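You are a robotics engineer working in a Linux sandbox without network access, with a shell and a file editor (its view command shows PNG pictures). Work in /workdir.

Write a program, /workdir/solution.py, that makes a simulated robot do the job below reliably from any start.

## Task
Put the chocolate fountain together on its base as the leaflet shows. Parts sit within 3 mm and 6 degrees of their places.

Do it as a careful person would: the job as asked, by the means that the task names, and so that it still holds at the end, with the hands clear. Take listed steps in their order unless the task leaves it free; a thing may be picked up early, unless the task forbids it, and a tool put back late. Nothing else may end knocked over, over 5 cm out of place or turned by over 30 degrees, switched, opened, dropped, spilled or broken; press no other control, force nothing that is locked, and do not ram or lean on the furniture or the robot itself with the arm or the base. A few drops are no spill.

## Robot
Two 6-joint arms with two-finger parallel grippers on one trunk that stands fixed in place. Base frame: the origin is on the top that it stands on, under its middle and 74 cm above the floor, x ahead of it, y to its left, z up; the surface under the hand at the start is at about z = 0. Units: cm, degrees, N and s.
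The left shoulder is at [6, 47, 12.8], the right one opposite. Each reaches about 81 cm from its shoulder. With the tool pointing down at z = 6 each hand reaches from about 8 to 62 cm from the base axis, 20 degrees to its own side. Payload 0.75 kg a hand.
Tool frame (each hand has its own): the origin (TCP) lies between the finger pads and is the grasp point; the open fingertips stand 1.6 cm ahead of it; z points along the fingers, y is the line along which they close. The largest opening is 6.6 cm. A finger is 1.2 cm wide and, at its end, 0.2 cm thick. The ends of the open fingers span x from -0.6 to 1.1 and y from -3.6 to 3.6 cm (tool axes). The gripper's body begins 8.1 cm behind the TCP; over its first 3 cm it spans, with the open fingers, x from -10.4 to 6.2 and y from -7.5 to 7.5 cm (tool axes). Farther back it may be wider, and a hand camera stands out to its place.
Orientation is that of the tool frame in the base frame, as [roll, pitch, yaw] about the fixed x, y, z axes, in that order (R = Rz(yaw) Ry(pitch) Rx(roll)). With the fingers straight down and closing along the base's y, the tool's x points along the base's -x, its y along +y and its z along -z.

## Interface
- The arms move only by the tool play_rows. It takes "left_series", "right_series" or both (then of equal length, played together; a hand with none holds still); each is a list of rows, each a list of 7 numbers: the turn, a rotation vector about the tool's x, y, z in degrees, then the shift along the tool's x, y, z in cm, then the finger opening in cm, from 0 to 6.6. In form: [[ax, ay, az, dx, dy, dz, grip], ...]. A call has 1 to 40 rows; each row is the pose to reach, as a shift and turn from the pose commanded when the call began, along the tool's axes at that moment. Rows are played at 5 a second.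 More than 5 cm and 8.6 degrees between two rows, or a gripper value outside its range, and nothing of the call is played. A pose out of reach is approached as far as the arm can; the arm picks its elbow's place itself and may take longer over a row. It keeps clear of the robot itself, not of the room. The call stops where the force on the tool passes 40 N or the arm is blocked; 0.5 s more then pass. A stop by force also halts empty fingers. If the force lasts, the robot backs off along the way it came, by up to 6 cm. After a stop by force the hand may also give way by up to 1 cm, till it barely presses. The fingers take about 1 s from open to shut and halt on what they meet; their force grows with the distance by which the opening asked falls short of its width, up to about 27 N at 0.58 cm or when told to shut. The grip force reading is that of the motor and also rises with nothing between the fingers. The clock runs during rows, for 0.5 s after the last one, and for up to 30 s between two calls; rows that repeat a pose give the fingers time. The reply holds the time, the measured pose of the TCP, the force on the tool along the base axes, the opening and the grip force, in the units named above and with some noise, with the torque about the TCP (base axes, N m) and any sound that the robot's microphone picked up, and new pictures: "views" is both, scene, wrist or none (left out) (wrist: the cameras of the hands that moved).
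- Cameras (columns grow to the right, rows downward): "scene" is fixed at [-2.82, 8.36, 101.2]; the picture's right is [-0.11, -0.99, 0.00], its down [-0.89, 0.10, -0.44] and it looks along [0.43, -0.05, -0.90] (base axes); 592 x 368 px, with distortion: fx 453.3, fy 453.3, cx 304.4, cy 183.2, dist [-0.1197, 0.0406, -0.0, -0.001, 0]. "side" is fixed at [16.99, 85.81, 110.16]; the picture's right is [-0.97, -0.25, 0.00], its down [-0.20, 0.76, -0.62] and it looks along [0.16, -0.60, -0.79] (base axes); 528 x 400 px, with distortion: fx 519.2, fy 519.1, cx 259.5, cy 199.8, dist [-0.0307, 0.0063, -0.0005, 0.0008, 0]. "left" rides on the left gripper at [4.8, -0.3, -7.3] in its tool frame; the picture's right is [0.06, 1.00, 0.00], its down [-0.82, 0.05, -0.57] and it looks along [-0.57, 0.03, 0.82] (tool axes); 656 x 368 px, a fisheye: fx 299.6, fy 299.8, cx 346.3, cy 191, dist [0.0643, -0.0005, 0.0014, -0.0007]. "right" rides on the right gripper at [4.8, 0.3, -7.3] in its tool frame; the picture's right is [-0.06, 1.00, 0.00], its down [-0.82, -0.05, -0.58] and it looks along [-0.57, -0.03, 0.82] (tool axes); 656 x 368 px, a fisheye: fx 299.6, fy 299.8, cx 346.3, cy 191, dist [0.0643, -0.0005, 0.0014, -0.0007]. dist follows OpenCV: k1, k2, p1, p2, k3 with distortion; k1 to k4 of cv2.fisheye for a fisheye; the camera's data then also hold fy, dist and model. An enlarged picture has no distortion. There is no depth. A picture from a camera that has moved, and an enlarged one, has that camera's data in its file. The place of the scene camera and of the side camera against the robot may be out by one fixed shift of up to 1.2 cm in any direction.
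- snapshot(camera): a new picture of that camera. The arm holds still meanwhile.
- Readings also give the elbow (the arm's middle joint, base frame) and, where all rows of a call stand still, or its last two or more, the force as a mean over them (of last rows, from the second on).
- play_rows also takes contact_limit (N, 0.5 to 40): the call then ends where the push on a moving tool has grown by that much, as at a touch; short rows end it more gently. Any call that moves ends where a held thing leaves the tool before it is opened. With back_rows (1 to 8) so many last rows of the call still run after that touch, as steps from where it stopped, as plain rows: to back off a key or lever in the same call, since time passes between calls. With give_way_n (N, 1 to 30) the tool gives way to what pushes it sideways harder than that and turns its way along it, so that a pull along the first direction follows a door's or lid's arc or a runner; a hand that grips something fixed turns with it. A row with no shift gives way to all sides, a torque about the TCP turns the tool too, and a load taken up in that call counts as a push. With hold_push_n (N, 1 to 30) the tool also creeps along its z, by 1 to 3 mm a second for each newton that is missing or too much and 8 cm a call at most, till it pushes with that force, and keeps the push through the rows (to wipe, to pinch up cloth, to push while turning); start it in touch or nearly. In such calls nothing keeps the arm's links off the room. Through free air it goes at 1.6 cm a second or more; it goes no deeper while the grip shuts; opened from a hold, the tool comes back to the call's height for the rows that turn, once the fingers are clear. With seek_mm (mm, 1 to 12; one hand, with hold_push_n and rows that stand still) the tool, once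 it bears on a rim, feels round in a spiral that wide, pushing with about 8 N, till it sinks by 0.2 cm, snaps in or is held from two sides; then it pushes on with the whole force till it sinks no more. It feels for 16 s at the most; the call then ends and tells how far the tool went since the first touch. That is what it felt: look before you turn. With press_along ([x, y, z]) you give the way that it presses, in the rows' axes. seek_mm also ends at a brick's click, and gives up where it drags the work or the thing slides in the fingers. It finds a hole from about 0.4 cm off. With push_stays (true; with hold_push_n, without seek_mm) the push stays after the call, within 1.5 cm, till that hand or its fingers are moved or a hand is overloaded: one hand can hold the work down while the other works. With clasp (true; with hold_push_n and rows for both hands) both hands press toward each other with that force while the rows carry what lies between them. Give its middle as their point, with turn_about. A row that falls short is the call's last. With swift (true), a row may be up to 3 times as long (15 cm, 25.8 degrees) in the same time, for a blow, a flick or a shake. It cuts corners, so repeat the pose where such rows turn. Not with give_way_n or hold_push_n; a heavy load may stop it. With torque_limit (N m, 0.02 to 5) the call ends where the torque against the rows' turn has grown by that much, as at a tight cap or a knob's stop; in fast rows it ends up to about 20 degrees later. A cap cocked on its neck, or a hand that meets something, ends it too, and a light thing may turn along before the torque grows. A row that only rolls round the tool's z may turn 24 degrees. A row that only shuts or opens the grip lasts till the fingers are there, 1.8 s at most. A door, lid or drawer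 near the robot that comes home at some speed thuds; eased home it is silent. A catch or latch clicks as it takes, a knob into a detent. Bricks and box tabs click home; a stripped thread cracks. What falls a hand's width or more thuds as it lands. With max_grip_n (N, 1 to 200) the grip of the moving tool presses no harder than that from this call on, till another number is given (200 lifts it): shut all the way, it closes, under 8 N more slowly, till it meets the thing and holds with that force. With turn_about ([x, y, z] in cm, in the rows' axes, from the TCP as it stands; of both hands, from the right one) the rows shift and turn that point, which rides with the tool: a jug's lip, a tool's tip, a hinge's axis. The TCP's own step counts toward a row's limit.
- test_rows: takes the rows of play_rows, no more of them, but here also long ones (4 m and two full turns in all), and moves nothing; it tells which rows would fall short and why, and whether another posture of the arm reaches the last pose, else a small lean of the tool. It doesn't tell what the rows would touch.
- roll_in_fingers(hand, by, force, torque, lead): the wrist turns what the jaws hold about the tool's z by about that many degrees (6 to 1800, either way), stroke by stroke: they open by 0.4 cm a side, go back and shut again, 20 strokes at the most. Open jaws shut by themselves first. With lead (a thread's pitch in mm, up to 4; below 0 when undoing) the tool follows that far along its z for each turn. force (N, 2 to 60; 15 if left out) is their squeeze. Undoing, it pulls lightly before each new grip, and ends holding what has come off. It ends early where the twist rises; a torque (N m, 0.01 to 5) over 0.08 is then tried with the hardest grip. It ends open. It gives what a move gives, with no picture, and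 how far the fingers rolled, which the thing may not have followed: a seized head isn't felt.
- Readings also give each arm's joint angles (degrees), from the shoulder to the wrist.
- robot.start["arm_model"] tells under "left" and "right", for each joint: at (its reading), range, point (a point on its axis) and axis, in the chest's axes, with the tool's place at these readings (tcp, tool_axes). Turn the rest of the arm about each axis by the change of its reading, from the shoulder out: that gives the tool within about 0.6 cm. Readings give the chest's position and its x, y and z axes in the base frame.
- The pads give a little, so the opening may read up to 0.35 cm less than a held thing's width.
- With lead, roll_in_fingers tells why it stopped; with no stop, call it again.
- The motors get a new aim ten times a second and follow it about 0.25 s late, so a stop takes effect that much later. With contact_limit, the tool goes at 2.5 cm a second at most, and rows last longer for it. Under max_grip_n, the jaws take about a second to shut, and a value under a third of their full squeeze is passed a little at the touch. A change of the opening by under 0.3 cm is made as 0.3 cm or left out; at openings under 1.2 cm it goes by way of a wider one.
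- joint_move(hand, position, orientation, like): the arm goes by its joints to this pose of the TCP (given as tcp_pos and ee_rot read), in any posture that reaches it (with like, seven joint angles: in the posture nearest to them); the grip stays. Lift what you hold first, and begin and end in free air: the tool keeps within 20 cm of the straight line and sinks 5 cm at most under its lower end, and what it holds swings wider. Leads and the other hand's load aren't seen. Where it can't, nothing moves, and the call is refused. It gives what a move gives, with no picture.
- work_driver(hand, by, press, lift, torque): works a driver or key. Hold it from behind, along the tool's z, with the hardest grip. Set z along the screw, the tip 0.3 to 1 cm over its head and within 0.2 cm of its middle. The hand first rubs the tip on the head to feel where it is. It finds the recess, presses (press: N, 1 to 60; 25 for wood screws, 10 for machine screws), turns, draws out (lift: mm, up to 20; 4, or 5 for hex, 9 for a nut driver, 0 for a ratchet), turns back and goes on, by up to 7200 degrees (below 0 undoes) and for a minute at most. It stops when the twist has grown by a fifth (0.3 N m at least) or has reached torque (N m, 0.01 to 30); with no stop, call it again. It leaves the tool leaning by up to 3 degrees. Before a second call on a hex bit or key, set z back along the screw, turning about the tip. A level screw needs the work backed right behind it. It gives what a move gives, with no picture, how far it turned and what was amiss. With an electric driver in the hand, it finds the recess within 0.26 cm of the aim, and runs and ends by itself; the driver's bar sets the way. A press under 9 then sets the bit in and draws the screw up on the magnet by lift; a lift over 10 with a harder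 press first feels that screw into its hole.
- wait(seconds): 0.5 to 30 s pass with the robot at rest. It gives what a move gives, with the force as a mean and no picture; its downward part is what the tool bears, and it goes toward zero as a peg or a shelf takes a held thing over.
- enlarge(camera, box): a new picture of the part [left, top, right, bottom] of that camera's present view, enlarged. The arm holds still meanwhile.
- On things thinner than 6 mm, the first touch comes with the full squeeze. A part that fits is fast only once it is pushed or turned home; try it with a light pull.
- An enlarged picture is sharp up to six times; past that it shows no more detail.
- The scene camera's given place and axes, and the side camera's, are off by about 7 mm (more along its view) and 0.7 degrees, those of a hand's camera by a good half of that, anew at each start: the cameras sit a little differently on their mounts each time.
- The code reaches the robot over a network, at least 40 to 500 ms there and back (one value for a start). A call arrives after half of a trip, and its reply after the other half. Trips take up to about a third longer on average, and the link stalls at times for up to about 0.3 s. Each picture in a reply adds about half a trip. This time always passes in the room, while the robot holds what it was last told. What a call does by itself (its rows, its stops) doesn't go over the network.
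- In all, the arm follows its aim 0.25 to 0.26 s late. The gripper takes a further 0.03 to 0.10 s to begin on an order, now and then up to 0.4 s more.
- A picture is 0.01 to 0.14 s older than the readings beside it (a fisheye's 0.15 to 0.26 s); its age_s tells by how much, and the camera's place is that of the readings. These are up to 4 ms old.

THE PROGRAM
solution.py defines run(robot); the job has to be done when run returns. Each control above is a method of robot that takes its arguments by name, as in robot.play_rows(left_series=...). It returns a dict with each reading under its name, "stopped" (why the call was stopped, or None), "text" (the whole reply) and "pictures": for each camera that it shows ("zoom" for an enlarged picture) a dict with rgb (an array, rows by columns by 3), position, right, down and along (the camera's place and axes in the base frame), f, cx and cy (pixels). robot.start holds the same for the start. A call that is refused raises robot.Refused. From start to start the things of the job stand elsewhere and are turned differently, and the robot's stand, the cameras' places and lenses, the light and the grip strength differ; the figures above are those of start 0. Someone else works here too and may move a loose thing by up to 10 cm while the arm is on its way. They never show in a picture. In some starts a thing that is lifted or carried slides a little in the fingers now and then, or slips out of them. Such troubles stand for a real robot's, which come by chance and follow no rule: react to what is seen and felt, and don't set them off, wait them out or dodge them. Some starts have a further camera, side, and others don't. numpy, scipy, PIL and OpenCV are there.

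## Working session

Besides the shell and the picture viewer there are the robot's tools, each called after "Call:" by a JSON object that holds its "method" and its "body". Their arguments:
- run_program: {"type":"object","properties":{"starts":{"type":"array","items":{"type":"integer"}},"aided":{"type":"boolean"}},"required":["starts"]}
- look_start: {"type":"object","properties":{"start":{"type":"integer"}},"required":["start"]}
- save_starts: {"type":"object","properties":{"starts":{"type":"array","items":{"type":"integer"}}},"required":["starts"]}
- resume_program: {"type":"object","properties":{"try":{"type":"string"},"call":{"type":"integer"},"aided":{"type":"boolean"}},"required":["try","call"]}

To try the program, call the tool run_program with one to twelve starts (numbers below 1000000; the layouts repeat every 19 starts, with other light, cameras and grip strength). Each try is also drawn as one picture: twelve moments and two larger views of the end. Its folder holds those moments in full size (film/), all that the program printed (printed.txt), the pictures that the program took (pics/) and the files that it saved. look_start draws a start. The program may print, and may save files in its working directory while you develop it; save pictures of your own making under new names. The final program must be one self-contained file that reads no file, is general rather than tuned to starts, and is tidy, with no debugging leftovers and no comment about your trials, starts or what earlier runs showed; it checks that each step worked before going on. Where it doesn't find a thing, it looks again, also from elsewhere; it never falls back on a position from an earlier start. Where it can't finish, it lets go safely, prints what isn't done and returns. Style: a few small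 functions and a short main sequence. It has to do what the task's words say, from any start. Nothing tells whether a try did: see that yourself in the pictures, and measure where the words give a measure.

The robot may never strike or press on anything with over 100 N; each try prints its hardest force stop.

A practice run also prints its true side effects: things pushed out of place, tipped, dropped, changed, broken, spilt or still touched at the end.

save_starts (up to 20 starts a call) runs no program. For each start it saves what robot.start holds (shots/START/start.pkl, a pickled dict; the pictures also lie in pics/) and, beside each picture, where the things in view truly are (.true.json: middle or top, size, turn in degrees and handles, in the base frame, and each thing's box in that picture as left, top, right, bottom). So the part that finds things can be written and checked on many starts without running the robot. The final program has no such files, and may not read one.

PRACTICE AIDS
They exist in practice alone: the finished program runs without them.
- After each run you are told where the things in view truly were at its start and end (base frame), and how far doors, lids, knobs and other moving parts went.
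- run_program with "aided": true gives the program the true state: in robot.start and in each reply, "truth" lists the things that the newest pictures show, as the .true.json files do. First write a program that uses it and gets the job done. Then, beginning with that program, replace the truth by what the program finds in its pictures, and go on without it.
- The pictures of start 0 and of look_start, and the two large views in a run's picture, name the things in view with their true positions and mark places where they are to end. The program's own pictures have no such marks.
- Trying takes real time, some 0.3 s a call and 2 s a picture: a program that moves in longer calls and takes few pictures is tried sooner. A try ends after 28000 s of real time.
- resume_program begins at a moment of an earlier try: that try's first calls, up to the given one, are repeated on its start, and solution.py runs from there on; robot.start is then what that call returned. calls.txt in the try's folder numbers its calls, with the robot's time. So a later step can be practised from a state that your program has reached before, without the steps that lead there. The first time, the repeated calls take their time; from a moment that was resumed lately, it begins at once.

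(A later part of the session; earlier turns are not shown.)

View /workdir/view/c2_l.png

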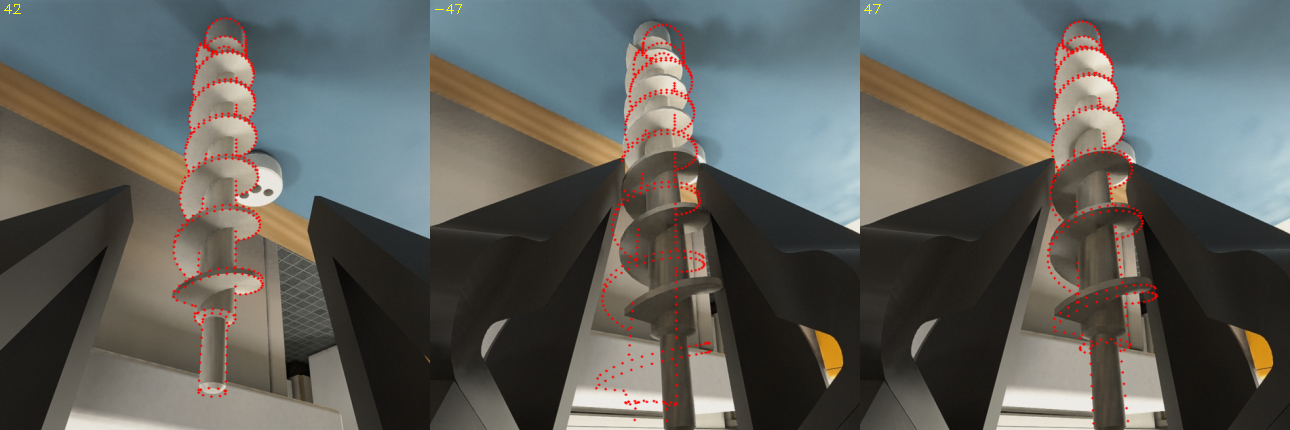

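```bash
cd /workdir; ls; ls src dev runs; wc -l src/*.py; cat src/s1_geometry.py
```

```text
build.sh
dev
pics
runs
shots
solution.py
src
start0
view
dev:
a1.py
a2.py
a3.py
aided_survey.py
base.py
debug.py
e1.py
e2.py
e3.py
e4.py
f1.py
f2.py
fake.py
g1.py
g2.py
g3.py
g4.py
g5.py
g6.py
lay.py
lg.py
mont.py
rect.py
shapes0.py
show.py
v2.py
vision.py
viz.py

runs:
002_start2
003_start1
003_start2
003_start6
004_start2
005_start12
005_start13
005_start17
005_start2
006_start12
006_start17
007_start0
007_start12
007_start17

src:
s1_geometry.py
s2_models.py
s3_rig.py
s4_paths.py
s6_job.py
  354 src/s1_geometry.py
  100 src/s2_models.py
  180 src/s3_rig.py
  104 src/s4_paths.py
  189 src/s6_job.py
  927 total
"""Put the chocolate fountain together on its base: auger, tube, three tiers, guide, crown.

The parts are found by fitting their known outlines to the edges in the pictures. One Kalman filter
holds their places together with the errors of the arms and cameras. One hand carries a part while
the other hand's camera watches it go on. Lengths are in cm, angles in degrees.
"""
from collections import namedtuple
from itertools import product

import cv2
import numpy as np
from scipy.linalg import block_diag
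from scipy.ndimage import gaussian_filter1d
from scipy.spatial import ConvexHull
from scipy.spatial.transform import Rotation

UP = np.array([0.0, 0.0, 1.0])


# ---------------------------------------------------------------- geometry

def unit(v):
    return v / (np.linalg.norm(v, axis=-1, keepdims=True) + 1e-12)


def turn(vector):
    """The matrix of a rotation vector."""
    return cv2.Rodrigues(np.radians(np.asarray(vector, float)))[0]


def pose(place, axes=np.eye(3)):
    T = np.eye(4)
    T[:3, :3], T[:3, 3] = axes, place
    return T


def spun(angle):
    return pose(0, turn(UP * angle))


def shifted(T, shift):
    return pose(T[:3, 3] + shift, T[:3, :3])


def nudged(T, step):
    """T shifted by step[:3] and turned about its own origin by step[3:]."""
    return pose(T[:3, 3] + step[:3], turn(step[3:]) @ T[:3, :3])


def offset(T, origin):
    """The step that nudges origin to T."""
    spin = Rotation.from_matrix(T[:3, :3] @ origin[:3, :3].T).as_rotvec(degrees=True)
    return np.r_[T[:3, 3] - origin[:3, 3], spin]


def apply(T, points):
    return np.asarray(points, float) @ T[:3, :3].T + T[:3, 3]


def between(a, b):
    """The angle between two directions."""
    return np.degrees(np.arccos(np.clip(unit(a) @ unit(b), -1, 1)))


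def doubt(shift, tilt, spin=None):
    """The covariance of a step, from its standard deviations."""
    return np.diag(np.r_[np.ones(3) * shift, tilt, tilt, tilt if spin is None else spin] ** 2.0)


def project(camera, points):
    ray = np.asarray(points, float) - camera["position"]
    depth = np.maximum(ray @ camera["along"], 1e-3)
    x, y = ray @ camera["right"] / depth, ray @ camera["down"] / depth
    r, k = np.hypot(x, y) + 1e-12, camera.get("dist")
    if camera.get("model") == "fisheye":
        t = np.arctan(r)
        scale = t * np.polyval([*k[::-1], 1], t * t) / r
        x, y = x * scale, y * scale
    elif camera.get("model") == "radial":
        scale = np.polyval([k[4], k[1], k[0], 1], np.minimum(r * r, 1))
        x, y = (x * scale + 2 * k[2] * x * y + k[3] * (r * r + 2 * x * x),
                y * scale + 2 * k[3] * x * y + k[2] * (r * r + 2 * y * y))
    return np.stack([camera["f"] * x + camera["cx"], camera.get("fy", camera["f"]) * y + camera["cy"]], -1)


# ---------------------------------------------------------------- shapes
# A shape has corners that enclose it, tells which points it contains, and gives the creases and
# silhouettes that face an eye, as rows of a point and a tangent.

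def polyline(corners, step):
    corners = np.asarray(corners, float)
    run = np.r_[0, np.cumsum(np.linalg.norm(np.diff(corners, axis=0), axis=1))]
    at = np.arange(step / 2, run[-1], step)
    leg = np.searchsorted(run, at) - 1
    way = unit(corners[leg + 1] - corners[leg])
    return np.c_[corners[leg] + way * (at - run[leg])[:, None], way]


def rings(outline, count=12, start=0.0):
    """Points round the z axis at each (radius, height)."""
    a = start + np.arange(count) * 2 * np.pi / count
    return np.vstack([np.c_[r * np.cos(a), r * np.sin(a), np.full(count, z)] for r, z in outline])


class Lathe:
    """A solid of revolution, from its (radius, height) outline; smooth names the rounded corners."""
    CELL = 0.02

    def __init__(self, outline, smooth=()):
        self.outline, self.smooth = np.array(outline, float), smooth
        self.corners = rings(self.outline[ConvexHull(self.outline).vertices])
        self.mask = np.zeros((self.outline.max(0)[::-1] / self.CELL).astype(int) + 4, np.uint8)
        cv2.fillPoly(self.mask, [np.round(self.outline / self.CELL).astype(np.int32)], 1)
        self.mask = cv2.erode(self.mask, np.ones((3, 3), np.uint8))
        self.mask[0] = 0

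    def contains(self, p):
        row = np.clip(p[..., 2] / self.CELL + 0.5, 0, self.mask.shape[0] - 1)
        column = np.minimum(np.hypot(p[..., 0], p[..., 1]) / self.CELL + 0.5, self.mask.shape[1] - 1)
        return self.mask[row.astype(int), column.astype(int)] > 0

    def edges(self, eye, step):
        ends = np.roll(self.outline, -1, 0)
        normals = unit(ends - self.outline)[:, ::-1] * [1, -1]
        reach, bearing = np.hypot(*eye[:2]), np.arctan2(eye[1], eye[0])
        found = []
        for i, ((r, z), end) in enumerate(zip(self.outline, ends)):
            a = np.arange(0, 2 * np.pi * r, step) / max(r, 1e-6)
            one, two = (nr * (reach * np.cos(a - bearing) - r) + nz * (eye[2] - z) > 0 for nr, nz in normals[[i - 1, i]])
            a = a[one ^ two if i in self.smooth else one | two]
            found.append(np.c_[r * np.cos(a), r * np.sin(a), z + 0 * a, -np.sin(a), np.cos(a), 0 * a])
            nr, nz = normals[i]
            cosine = (nr * r - nz * (eye[2] - z)) / (nr * reach + 1e-9)
            if nr > 0 and abs(cosine) < 1:
                for b in bearing + np.arccos(cosine) * np.array([-1, 1]):
                    found.append(polyline(rings([(r, z), end], 1, b), step))
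        return np.vstack(found)


class Block:
    """A convex solid, from its corners."""

    def __init__(self, corners):
        hull = ConvexHull(corners)
        self.corners, self.planes = hull.points, hull.equations
        self.creases = [(hull.points[np.intersect1d(hull.simplices[i], hull.simplices[j])], [i, j])
                        for i, row in enumerate(hull.neighbors) for j in row
                        if i < j and self.planes[i, :3] @ self.planes[j, :3] < 0.97]

    def contains(self, p):
        return (p @ self.planes[:, :3].T + self.planes[:, 3] < -0.02).all(-1)

    def edges(self, eye, step):
        facing = self.planes @ np.r_[eye, 1] > 0
        return np.vstack([np.zeros((0, 6))] + [polyline(e, step) for e, sides in self.creases if facing[sides].any()])


class Flight:
    """The right-handed blade of a screw, whose underside starts on the x axis at the height low."""

    def __init__(self, radius, root, low, pitch, turns, thickness):
        self.radius, self.low, self.pitch, self.turns, self.thickness = radius, low, pitch, turns, thickness
        a = np.linspace(0, 2 * np.pi * turns, 250)
        r = np.r_[root, np.full(len(a), radius), root]
        a = np.r_[0, a, a[-1]]
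        self.rim = np.c_[r * np.cos(a), r * np.sin(a), low + pitch * a / (2 * np.pi)]
        self.corners = rings([(radius, low), (radius, self.rim[-1, 2])])

    def contains(self, p):
        angle = np.arctan2(p[..., 1], p[..., 0]) / (2 * np.pi)
        lap, depth = np.divmod(p[..., 2] - self.low - self.pitch * angle, self.pitch)
        return ((np.hypot(p[..., 0], p[..., 1]) < self.radius - 0.02) & (abs(lap + angle - self.turns / 2) < self.turns / 2)
                & (depth > 0.01) & (depth < self.thickness - 0.01))

    def edges(self, eye, step):
        under = polyline(self.rim, step)
        front = np.sum(under[:, :2] * (eye - under[:, :3])[:, :2], 1) > 0
        top = np.sum(np.cross(under[:, :3] * [1, 1, 0], under[:, 3:]) * (eye - under[:, :3]), 1) > 0
        return np.vstack([under[front | ~top], under[front | top] + [0, 0, self.thickness, 0, 0, 0]])


class Union:
    def __init__(self, *shapes):
        self.shapes, self.corners = shapes, np.vstack([s.corners for s in shapes])

    def contains(self, p):
        return np.any([s.contains(p) for s in self.shapes], 0)

    def edges(self, eye, step):
        return np.vstack([s.edges(eye, step) for s in self.shapes])


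def hidden(points, eye, things):
    """Which points one of the things, each a shape and its pose, hides from the eye."""
    out = np.zeros(len(points), bool)
    for shape, T in things:
        start = apply(np.linalg.inv(T), points)
        way = apply(np.linalg.inv(T), eye) - start
        low, high = ((bound - start) / (way + 1e-12) for bound in (shape.corners.min(0), shape.corners.max(0)))
        length = np.linalg.norm(way, axis=1)
        near = np.maximum(np.minimum(low, high).max(1) * length, 0.07)
        far = np.minimum(np.maximum(low, high).min(1), 1) * length
        rays = np.flatnonzero((far > near) & ~out)
        if len(rays):
            run = near[rays, None] + np.arange(0, (far - near)[rays].max(), 0.07)
            out[rays] = shape.contains(start[rays, None] + run[..., None] * unit(way[rays])[:, None]).any(1)
    return out


# ---------------------------------------------------------------- edges in pictures

Fit = namedtuple("Fit", "T information score count")


def gradients(picture):
    """The picture's colour gradients along columns and rows, in units of its noise."""
    if "gradients" not in picture:
        image = cv2.GaussianBlur(np.sqrt(picture["rgb"].astype(np.float32) + 12), (0, 0), 0.9)
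        gx, gy = cv2.Sobel(image, -1, 1, 0), cv2.Sobel(image, -1, 0, 1)
        noise = max(np.percentile(np.sqrt((gx * gx + gy * gy).sum(2)), 35), 0.15)
        picture["gradients"] = gx / noise, gy / noise
    return picture["gradients"]


def strength(gx, gy, nx, ny):
    """How clearly an edge runs across the direction (nx, ny)."""
    across = np.linalg.norm(gx * nx + gy * ny, axis=-1)
    return np.maximum(across - np.linalg.norm(gx * ny - gy * nx, axis=-1), 0)


def visible_edges(picture, shape, T, others=(), spacing=7, margin=3):
    """The shape's edges in view: pixel, normal, and how these follow a shift and a step of the pose."""
    eye = picture["position"]
    step = spacing * np.linalg.norm(apply(T, shape.corners.mean(0)) - eye) / picture["f"]
    edges = shape.edges(apply(np.linalg.inv(T), eye), step)
    points = apply(T, edges[:, :3])
    pixels = project(picture, points)
    keep = np.flatnonzero(((pixels > margin) & (pixels < np.array(picture["rgb"].shape[1::-1]) - margin)).all(1))
    keep = keep[~hidden(points[keep], eye, [(shape, T), *others])]
    points, pixels = points[keep], pixels[keep]
    flow = np.stack([project(picture, points + 0.01 * e) - pixels for e in np.eye(3)], -1) / 0.01
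    normals = unit(np.einsum("nij,nj->ni", flow, edges[keep, 3:] @ T[:3, :3].T))[:, ::-1] * [1, -1]
    shift = np.einsum("ni,nij->nj", normals, flow)
    return pixels, normals, flow, np.c_[shift, np.radians(np.cross(points - T[:3, 3], shift))]


def crossings(picture, pixels, normals, reach):
    """The edges met along each normal, per pixel of the way: how sure, and just where."""
    way = np.arange(-reach, reach + 1)
    line = pixels[:, None] + way[:, None] * normals[:, None]
    side = (normals[:, ::-1] * [1, -1])[:, None]
    maps = [(line + k * side).astype(np.float32) for k in (-2, 0, 2)]
    gx, gy = (sum(cv2.remap(g, m, None, cv2.INTER_LINEAR) for m in maps) / 3 for g in gradients(picture))
    g = strength(gx, gy, normals[:, None, :1], normals[:, None, 1:])
    before, after = np.roll(g, 1, 1), np.roll(g, -1, 1)
    sure = np.where((g > before) & (g >= after), g * g / (g * g + 9), 0)
    sure[:, [0, -1]] = 0
    return sure, way + np.clip(0.5 * (after - before) / (2 * g - before - after + 1e-9), -0.5, 0.5)


def align(sure, where, jacobian, prior, centre, steps, blurs):
    """Pull some trial steps of the pose onto the edges; gives the best, its information and its hits."""
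    rows, reach = np.arange(len(sure)), sure.shape[1] // 2
    products = (jacobian[:, :, None] * jacobian[:, None]).reshape(len(sure), -1)
    for blur in blurs:
        mass, moment = (gaussian_filter1d(a, blur, axis=1, mode="constant") * 2.5 * blur for a in (sure, sure * where))
        aim, weight = moment / (mass + 1e-9), mass / (mass + 0.3) / (blur * blur * 4)
        for _ in range(5):
            at = np.clip(np.rint(steps @ jacobian.T), -reach, reach).astype(int) + reach
            w = weight[rows, at]
            information = (w @ products).reshape(-1, 6, 6)
            pull = (w * aim[rows, at]) @ jacobian + prior @ centre
            steps = np.linalg.solve(information + prior, pull[..., None])[..., 0]
        hits = np.minimum(mass[rows, at], 1)
        scores = hits.sum(1) - 0.5 * np.einsum("ki,ij,kj->k", steps - centre, prior, steps - centre)
        best = np.argsort(-scores)[:max(len(steps) // 2, 1)]
        steps, information, hits = steps[best], information[best], hits[best]
    return steps[0], information[0], hits[0]


def fit(picture, shape, T, believed, spread, others=(), reach=24, tries=120):
    """The pose near T at which the shape's edges lie on the picture's, given a belief and its spread."""
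    prior, chance = np.linalg.inv(spread), np.random.default_rng(0)
    for blurs in ((reach / 6, max(reach / 12, 1.2), 1.2), (2, 1.2), (1, 0.8)):
        pixels, normals, _, jacobian = visible_edges(picture, shape, T, others)
        if len(pixels) < 12:
            return Fit(T, np.zeros((6, 6)), 0.0, 0)
        cloud = np.linalg.inv(prior + jacobian.T @ jacobian / len(pixels) / (0.25 * reach) ** 2)
        trials = np.r_[np.zeros((1, 6)), chance.multivariate_normal(np.zeros(6), cloud, tries, method="eigh")]
        step, information, hits = align(*crossings(picture, pixels, normals, reach), jacobian, prior,
                                        offset(believed, T), trials, blurs)
        T, reach, tries = nudged(T, step), max(reach // 2, 6), tries // 3
    return Fit(T, information, hits.mean(), len(hits))


def scan(picture, shape, T, shifts, grid, others=()):
    """How well the shape's edges match the picture at each shift of T; grid is the shifts' spacing."""
    size = grid * picture["f"] / np.linalg.norm(T[:3, 3] - picture["position"])
    slack = int(round(size)) // 2 * 2 + 1
    if ("bins", slack) not in picture:
        maps = []
        for a in np.arange(12) * np.pi / 12:
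            g = strength(*gradients(picture), np.float32(np.cos(a)), np.float32(np.sin(a)))
            g = cv2.dilate(g * g / (g * g + 9), np.ones((slack, slack), np.uint8))
            maps.append(np.pad(g - cv2.blur(g, (6 * slack + 9,) * 2), 1))
        picture["bins", slack] = np.array(maps)
    maps = picture["bins", slack]
    pixels, normals, flow, _ = visible_edges(picture, shape, T, others, max(1.5 * size, 4), -60)
    if len(pixels) < 10:
        return np.zeros(len(shifts))
    some = slice(None, None, len(pixels) // 200 + 1)
    bins = np.rint(np.arctan2(normals[some, 1], normals[some, 0]) * 12 / np.pi).astype(int) % 12
    at = np.rint(pixels[some, :, None] + flow[some] @ shifts.T).astype(np.int32) + 1
    rows, columns = np.clip(at[:, 1], 0, maps.shape[1] - 1), np.clip(at[:, 0], 0, maps.shape[2] - 1)
    return maps[bins[:, None], rows, columns].mean(0)


def halved(picture):
    if "half" not in picture:
        half = {k: picture.get(k) for k in ("position", "right", "down", "along", "model", "dist")}
        half.update({k: picture[k] / 2 for k in ("f", "fy", "cx", "cy") if k in picture})
        picture["half"] = dict(half, rgb=cv2.pyrDown(picture["rgb"]))
    return picture["half"]


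def peaks(picture, shape, poses, plane, slack, grid, others=()):
    """The poses, each shifted in the plane by up to slack, that match the picture best; best first."""
    shifts = np.array(list(product(np.arange(-slack, slack + grid, grid), repeat=2))) @ plane
    found = []
    for T in poses:
        scores = scan(picture, shape, T, shifts, grid, others)
        for _ in range(3):
            best = np.argmax(scores)
            found.append((scores[best], shifted(T, shifts[best])))
            scores[np.linalg.norm(shifts - shifts[best], axis=1) < 5 * grid] = -1
    return [T for _, T in sorted(found, key=lambda f: -f[0])]


def locate(picture, shape, T, spread, others=()):
    """Find a shape that is believed to be at T, from coarse to fine, as far off as the spread allows."""
    ray = apply(T, shape.corners.mean(0)) - picture["position"]
    pixel = np.linalg.norm(ray) / picture["f"]
    across = unit(np.cross(ray, picture["down"]))
    plane = np.array([across, np.cross(unit(ray), across)])
    drawn = [nudged(T, s) for s in np.random.default_rng(0).multivariate_normal(np.zeros(6), spread, 24, method="eigh")]
    slack = 3 * np.std([apply(D, shape.corners) @ plane.T for D in drawn], 0).max()
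    if slack < 14 * pixel:
        return fit(picture, shape, T, T, spread, others, int(slack / pixel) + 10)
    if np.sort(np.ptp(apply(T, shape.corners) @ plane.T, axis=0)) @ [0.7, 0.3] > 150 * pixel:
        coarse = locate(halved(picture), shape, T, spread, others)
        return fit(picture, shape, coarse.T, T, spread, others, 14)
    poses = [T] + [pose(T[:3, 3], D[:3, :3]) for D in drawn if np.trace(spread[3:, 3:]) > 25]
    starts = [T] + peaks(picture, shape, poses, plane, slack, max(slack / 22, 2 * pixel), others)[:4]
    return max((fit(picture, shape, S, T, spread, others, 16) for S in starts), key=lambda f: f.score * np.sqrt(f.count))
```

```bash
cd /workdir; cat src/s2_models.py src/s3_rig.py
```

```text
# ---------------------------------------------------------------- the fountain and the hands

def tier(rim, outer, inner):
    half = (rim + outer) / 2
    return Lathe([(rim - 0.1, 0), (rim, 0), (rim - 0.3, 0.7), (half + 0.17, 1.45), (outer, 1.9), (outer, 3.1),
                  (inner, 3.1), (inner, 1.7), (outer, 1.7), (half, 1.33), (rim - 0.45, 0.62)], smooth=(2, 3, 9, 10))


SHAPES = {
    "base": Lathe([(0, 0), (6.9, 0), (6.9, 3.5), (6.5, 4.6), (7.65, 5.7), (8.8, 7.7), (8.3, 7.7), (7.2, 5.9), (5.5, 5),
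                   (2.67, 5), (2.67, 6.2), (2.485, 6.2), (2.32, 6), (2.32, 5), (0, 5)], smooth=(2, 3, 4, 7, 8)),
    "pin": Block(rings([(0.424, 0), (0.424, 1.24), (0.28, 1.39)], 4, np.pi / 4)),
    "auger": Union(Lathe([(0, 0), (0.9, 0), (0.9, 1.6), (0.5, 1.6), (0.5, 14), (0.3, 14), (0.3, 15.8), (0, 15.8)]),
                   Flight(radius=1.2, root=0.5, low=1.67, pitch=2.0, turns=6, thickness=0.16)),
    "tube": Lathe([(1.47, 0), (2.22, 0), (2.3, 0.1), (2.3, 5.8), (2.05, 5.8), (2.05, 9), (1.815, 9), (1.815, 12.2),
                   (1.57, 12.2), (1.57, 14.92), (1.49, 15), (1.31, 15), (1.31, 0.15)]),
    "large": tier(6.4, 2.42, 2.13),
    "medium": tier(5.2, 2.19, 1.92),
    "small": tier(4.0, 1.975, 1.705),
    "guide": Lathe([(0.5, 0), (1.08, 0), (1.235, 0.15), (1.235, 0.7), (1.58, 0.7), (1.58, 1.72), (1.51, 1.8),
                    (0.34, 1.8), (0.34, 0.14)]),
    "crown": Lathe([(1.72, 0), (1.97, 0), (1.97, 1.5), (2.9, 2.6), (2.9, 3.5), (2.675, 3.5), (2.675, 2.52),
                    (1.635, 1.41), (1.635, 0.075)]),
}

# In the leaflet's order. Each part goes onto another thing, along whose axis its foot passes the gates
# (heights where the way narrows) down to its seat. It is held at the height hold, where it is width
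# wide, by a hand that leans within leans.
Part = namedtuple("Part", "onto gates seat hold width leans")
PARTS = {
    "auger": Part("pin", (1.4,), 0.0, 8.5, 2.4, (20, 60)),
    "tube": Part("base", (18.9, 6.2), 5.0, 7.6, 4.1, (40, 60)),
    "large": Part("tube", (13.3, 10.5, 7.3), 4.1, 2.95, 4.84, (35, 55)),
    "medium": Part("tube", (13.3, 10.5), 7.3, 2.95, 4.38, (30, 55)),
    "small": Part("tube", (13.3,), 10.5, 2.95, 3.95, (25, 55)),
    "guide": Part("tube", (15.8, 15.0), 14.3, 1.75, 3.16, (25, 55)),
    "crown": Part("tube", (16.1,), 13.6, 3.1, 5.8, (25, 55)),
}

HANDS = ("left", "right")
OPEN = 6.6
PAD = np.array([0.45, 0.0, 0.75])  # the middle of the finger pads, in the tool frame
FINGER = np.array([(0, -0.04, 1.42), (1.02, -0.04, 1.42), (0, 0.05, 1.42), (1.02, 0.05, 1.42),
                   (-2.8, 0.68, -7), (2.8, 0.68, -7), (-2.7, 3.7, -7), (2.68, 3.7, -7)])
HAND_BALLS = np.array([(0.5, 3.5, 0.8, 0.8), (0.5, -3.5, 0.8, 0.8), (0.3, 4.2, -2, 1.7), (0.3, -4.2, -2, 1.7),
                       (0, 5, -6, 2.8), (0, -5, -6, 2.8), (0, 4.5, -10.5, 3.3), (0, -4.5, -10.5, 3.3),
                       (0, 0, -12, 3.8), (4.8, 0, -7.8, 1.6), (-7.8, 0, -10.8, 3.2), (0, 0, -16, 4), (0, 0, -20, 4.5)])
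WRIST, UPPER_ARM, FOREARM = 20.0, 30.6, 30.0


def fingers(gap):
    return Union(*(Block((FINGER + [0, gap / 2, 0]) * [1, side, 1]) for side in (1, -1)))


def leaning(lean):
    """Tool axes that point down, leaned towards +x, with the hand's camera on the lower side."""
    return turn([0, -lean, 0]) @ np.diag([-1.0, 1.0, -1.0])


class Arm:
    """An arm's geometry, from the robot's own model of it."""

    def __init__(self, start, hand):
        model, chest = start["arm_model"][hand], pose(start["chest position"], np.transpose(start["chest axes"]))
        self.used = [j for j, axis in enumerate(model["axis"]) if any(axis)]
        self.rest = np.array(model["at"])[self.used]
        self.axes = unit(np.array(model["axis"])[self.used] @ chest[:3, :3].T)
        self.points = apply(chest, model["point"])[self.used]
        self.tool = chest @ pose(model["tcp"], Rotation.from_matrix(np.transpose(model["tool_axes"])).as_matrix())
        self.shoulder = self.points[1]

    def reach(self, joints):
        """The tool's pose at these joint angles, and each joint's axis and point."""
        R, p, lines = np.eye(3), np.zeros(3), []
        for axis, point, angle in zip(self.axes, self.points, joints - self.rest):
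            lines.append((R @ axis, R @ point + p))
            R = R @ turn(axis * angle)
            p = lines[-1][1] - R @ point
        return pose(p, R) @ self.tool, np.array(lines)

    def solve(self, goal, joints):
        """The joint angles near these that put the tool at the goal."""
        for _ in range(6):
            T, lines = self.reach(joints)
            J = np.c_[np.radians(np.cross(lines[:, 0], T[:3, 3] - lines[:, 1])), lines[:, 0]].T
            joints = joints + np.linalg.solve(J.T @ J + 1e-3 * np.eye(6), J.T @ offset(goal, T)).clip(-15, 15)
        return joints

    def strain(self, T):
        """How near the arm is to its limits with the tool at T: 0 at ease, over 1 hardly possible."""
        way = T[:3, 3] - WRIST * T[:3, 2] - self.shoulder
        length, side = np.linalg.norm(way), unit(np.cross(UP, way))
        fold = np.arccos(min((length ** 2 + FOREARM ** 2 - UPPER_ARM ** 2) / (2 * length * FOREARM), 1))
        forearm = turn(side * np.degrees(fold)) @ unit(way)
        hinge, bend = unit(np.cross(forearm, T[:3, 2])), between(forearm, T[:3, 2])
        excess = ((length - 55) / 4, (20 - length) / 6, (40 - bend) / 25, (bend - 105) / 15,
                  (between(hinge, side) - 80) / 60, (between(hinge, T[:3, 1]) - 90) / 60)
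        return np.sum(np.maximum(excess, 0) ** 2)


# ---------------------------------------------------------------- the robot and what it knows

class Trouble(Exception):
    """A step did not work."""


class Rig:
    """The robot with a Kalman filter over its errors and the things' poses, in blocks of six numbers."""
    JOINTS = np.diag(np.array([1.2, 0.5, 0.7, 2.5, 2.0, 3.0]) ** 2)
    PLAY = np.diag(np.array([0.08, 0.1, 0.1, 0.25, 0.25, 0.25]) ** 2)

    def __init__(self, robot):
        self.robot, self.now = robot, dict(robot.start)
        self.arms = {hand: Arm(robot.start, hand) for hand in HANDS}
        self.grip = dict.fromkeys(HANDS, OPEN)
        self.mounts = {hand: np.linalg.inv(self.read(hand)) for hand in HANDS}
        spreads = dict.fromkeys(SHAPES, np.zeros((6, 6)))
        for camera in robot.start["pictures"]:
            spreads[camera + " camera"] = doubt(0.33, 0.3) if camera in HANDS else doubt(0.8, 0.6)
        for hand in HANDS:
            spreads[hand], spreads[hand + " play"] = self.JOINTS, self.PLAY
        self.at = {name: slice(6 * i, 6 * i + 6) for i, name in enumerate(spreads)}
        self.x, self.P = np.zeros(6 * len(spreads)), block_diag(*spreads.values())
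        self.parent, self.anchor = {}, {}

    def call(self, name, **arguments):
        reply = getattr(self.robot, name)(**arguments)
        self.now.update(reply)
        return reply

    def read(self, hand):
        axes = Rotation.from_euler("xyz", self.now[hand + "_ee_rot"], degrees=True).as_matrix()
        return pose(self.now[hand + "_tcp_pos"], axes)

    def joints(self, hand, x):
        """An arm's joint angles as read, and their errors."""
        angles = np.array(self.now[hand + "_joint angles"])[self.arms[hand].used]
        return angles, x[self.at[hand]] + x[self.at[hand + " play"]]

    def gap(self, hand):
        return self.now[hand + "_finger_gap"]

    # -- beliefs

    def where(self, name, x=None):
        """The true pose of a hand's tool or of a thing."""
        x = self.x if x is None else x
        if name in HANDS:
            (angles, errors), arm = self.joints(name, x), self.arms[name]
            return arm.reach(angles + errors)[0] @ np.linalg.inv(arm.reach(angles)[0]) @ self.read(name)
        if name is None:
            return np.eye(4)
        return self.where(self.parent[name], x) @ nudged(self.anchor[name], x[self.at[name]])

    def frame(self, camera, x=None):
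        """From true places to those in the camera's pictures."""
        x = self.x if x is None else x
        place = self.robot.start["pictures"][camera]["position"]
        place = apply(self.mounts[camera], place) if camera in HANDS else place
        error = np.linalg.inv(nudged(pose(place), x[self.at[camera + " camera"]]) @ pose(-place))
        return self.read(camera) @ error @ np.linalg.inv(self.where(camera, x)) if camera in HANDS else error

    def put(self, name, parent, T, spread):
        """Believe anew that a thing is at T, riding on its parent (a hand, a thing or None)."""
        anchor, block = np.linalg.inv(self.where(parent)) @ T, self.at[name]
        self.parent[name], self.anchor[name] = parent, anchor
        self.x[block], self.P[block], self.P[:, block] = 0, 0, 0
        self.loosen(name, spread)

    def loosen(self, name, spread):
        """Allow that a thing has moved on its parent by the spread, which is given in base axes."""
        axes = np.kron(np.eye(2), self.where(self.parent[name])[:3, :3])
        self.P[self.at[name], self.at[name]] += axes.T @ spread @ axes

    def forget(self, name):
        self.parent.pop(name, None)

    def solids(self, but=()):
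        """The shape and true pose of each thing that is known, and of the fingers."""
        shapes = {**{name: SHAPES[name] for name in self.parent}, **{hand: fingers(self.gap(hand)) for hand in HANDS}}
        return {name: (shape, self.where(name)) for name, shape in shapes.items() if name not in but}

    def expect(self, camera, name):
        """Where a thing should be in the camera's pictures, and how that follows the filter's numbers."""
        T = self.frame(camera) @ self.where(name)
        used, H = [camera + " camera", camera, name], np.zeros((6, len(self.x)))
        while self.parent.get(used[-1]):
            used.append(self.parent[used[-1]])
        for block in {self.at[n].start for n in used + [f"{n} play" for n in used] if n in self.at}:
            for i in range(block, block + 6):
                x = self.x + 0.01 * (np.arange(len(self.x)) == i)
                H[:, i] = offset(self.frame(camera, x) @ self.where(name, x), T) / 0.01
        return T, H

    def see(self, camera, picture, name):
        """Fit a thing in a picture and, if it is there, learn from that."""
        T, H = self.expect(camera, name)
        frame = self.frame(camera)
        solids = {n: (shape, frame @ S) for n, (shape, S) in self.solids().items()}
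        shape = solids.pop(name)[0]
        ray = apply(T, shape.corners.mean(0)) - picture["position"]
        spread = H @ self.P @ H.T + doubt(0.015, 0.25, 1.0) + block_diag(np.outer(ray, ray) * 0.005 ** 2, np.zeros((3, 3)))
        found = locate(picture, shape, T, spread, list(solids.values()))
        step = offset(found.T, T)
        if found.score < 0.4 or step @ np.linalg.solve(spread, step) > 40:
            return False
        gain = self.P @ H.T
        self.x += gain @ np.linalg.solve(spread, step)
        self.P -= gain @ np.linalg.solve(np.eye(6) + found.information @ spread, found.information) @ gain.T
        self.P = (self.P + self.P.T) / 2
        return True

    # -- pictures

    def picture(self, camera, points):
        """An enlarged picture of these true places, or None if they are out of view."""
        wide, frame = self.robot.start["pictures"][camera], self.frame(camera)
        if camera in HANDS:
            frame = np.linalg.inv(self.read(camera) @ self.mounts[camera]) @ frame
        size = np.array(wide["rgb"].shape[1::-1])
        pixels = project(wide, apply(frame, points))
        low, high = np.clip(pixels.min(0), 0, size), np.clip(pixels.max(0), 0, size)
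        if (high - low).min() < 3:
            return None
        half = np.maximum(high - low, size / 6) / 2
        box = np.r_[np.maximum((low + high) / 2 - half, 0), np.minimum((low + high) / 2 + half, size)]
        return self.call("enlarge", camera=camera, box=box.round().astype(int).tolist())["pictures"]["zoom"]

    def look(self, camera, names, points=None):
        """Look at the points, or else at the first of the things; tells which of the things are there."""
        if points is None:
            T, H = self.expect(camera, names[0])
            slack = 0.4 + 2.5 * np.sqrt(np.diag(H @ self.P @ H.T)[:3].mean())
            corners = apply(self.where(names[0]), SHAPES[names[0]].corners)
            points = np.vstack([corners + way for way in np.r_[np.eye(3), -np.eye(3)] * slack])
        picture = self.picture(camera, points)
        return [name for name in names if picture is not None and self.see(camera, picture, name)]

    # -- moves

    def play(self, hand, steps, **options):
        """Play steps of the tool, in its own axes; tells why they were stopped, if so."""
        before = self.joints(hand, self.x)[0]
        rows = [[*map(float, step[3:]), *map(float, step[:3]), self.grip[hand]] for step in steps]
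        stopped = self.call("play_rows", **{hand + "_series": rows}, **options)["stopped"]
        kept, block = np.exp(-0.01 - abs(self.joints(hand, self.x)[0] - before) / 15), self.at[hand + " play"]
        self.x[block] *= kept
        self.P[block] *= kept[:, None]
        self.P[:, block] *= kept
        self.P[block, block] += self.PLAY * (1 - kept ** 2)
        if stopped and "left the tool" in stopped:
            raise Trouble("it slipped out of the fingers")
        return stopped

    def move(self, hand, goal, speed=3.0, **options):
        """Take the tool straight to a true pose, at about speed cm a row."""
        arm, (angles, errors) = self.arms[hand], self.joints(hand, self.x)
        joints, back = angles + errors, np.linalg.inv(arm.reach(angles)[0])
        start = arm.reach(joints)[0]
        way = offset(start @ np.linalg.inv(self.where(hand)) @ goal, start)
        count = int(np.clip(np.ceil(max(np.linalg.norm(way[:3]) / speed, np.linalg.norm(way[3:]) / 5)), 1, 39))
        steps = []
        for u in np.arange(1, count + 1) / count:
            joints = arm.solve(nudged(start, way * (u - 0.04 * np.sin(2 * np.pi * u))), joints)
            steps.append(offset(back @ arm.reach(joints - errors)[0], np.eye(4)))
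        return self.play(hand, steps + steps[-1:], **options)

    def settle(self, hand, goal, near=0.08, tries=5):
        """Correct the tool's pose till it is near the goal, since the arm trails its command."""
        for _ in range(tries):
            miss = offset(goal, self.where(hand))
            if np.linalg.norm(miss[:3]) < near and np.linalg.norm(miss[3:]) < 0.8:
                break
            self.move(hand, goal, speed=1.0)

    def set_grip(self, hand, opening):
        self.grip[hand] = opening
        self.play(hand, np.zeros((2, 6)))
```

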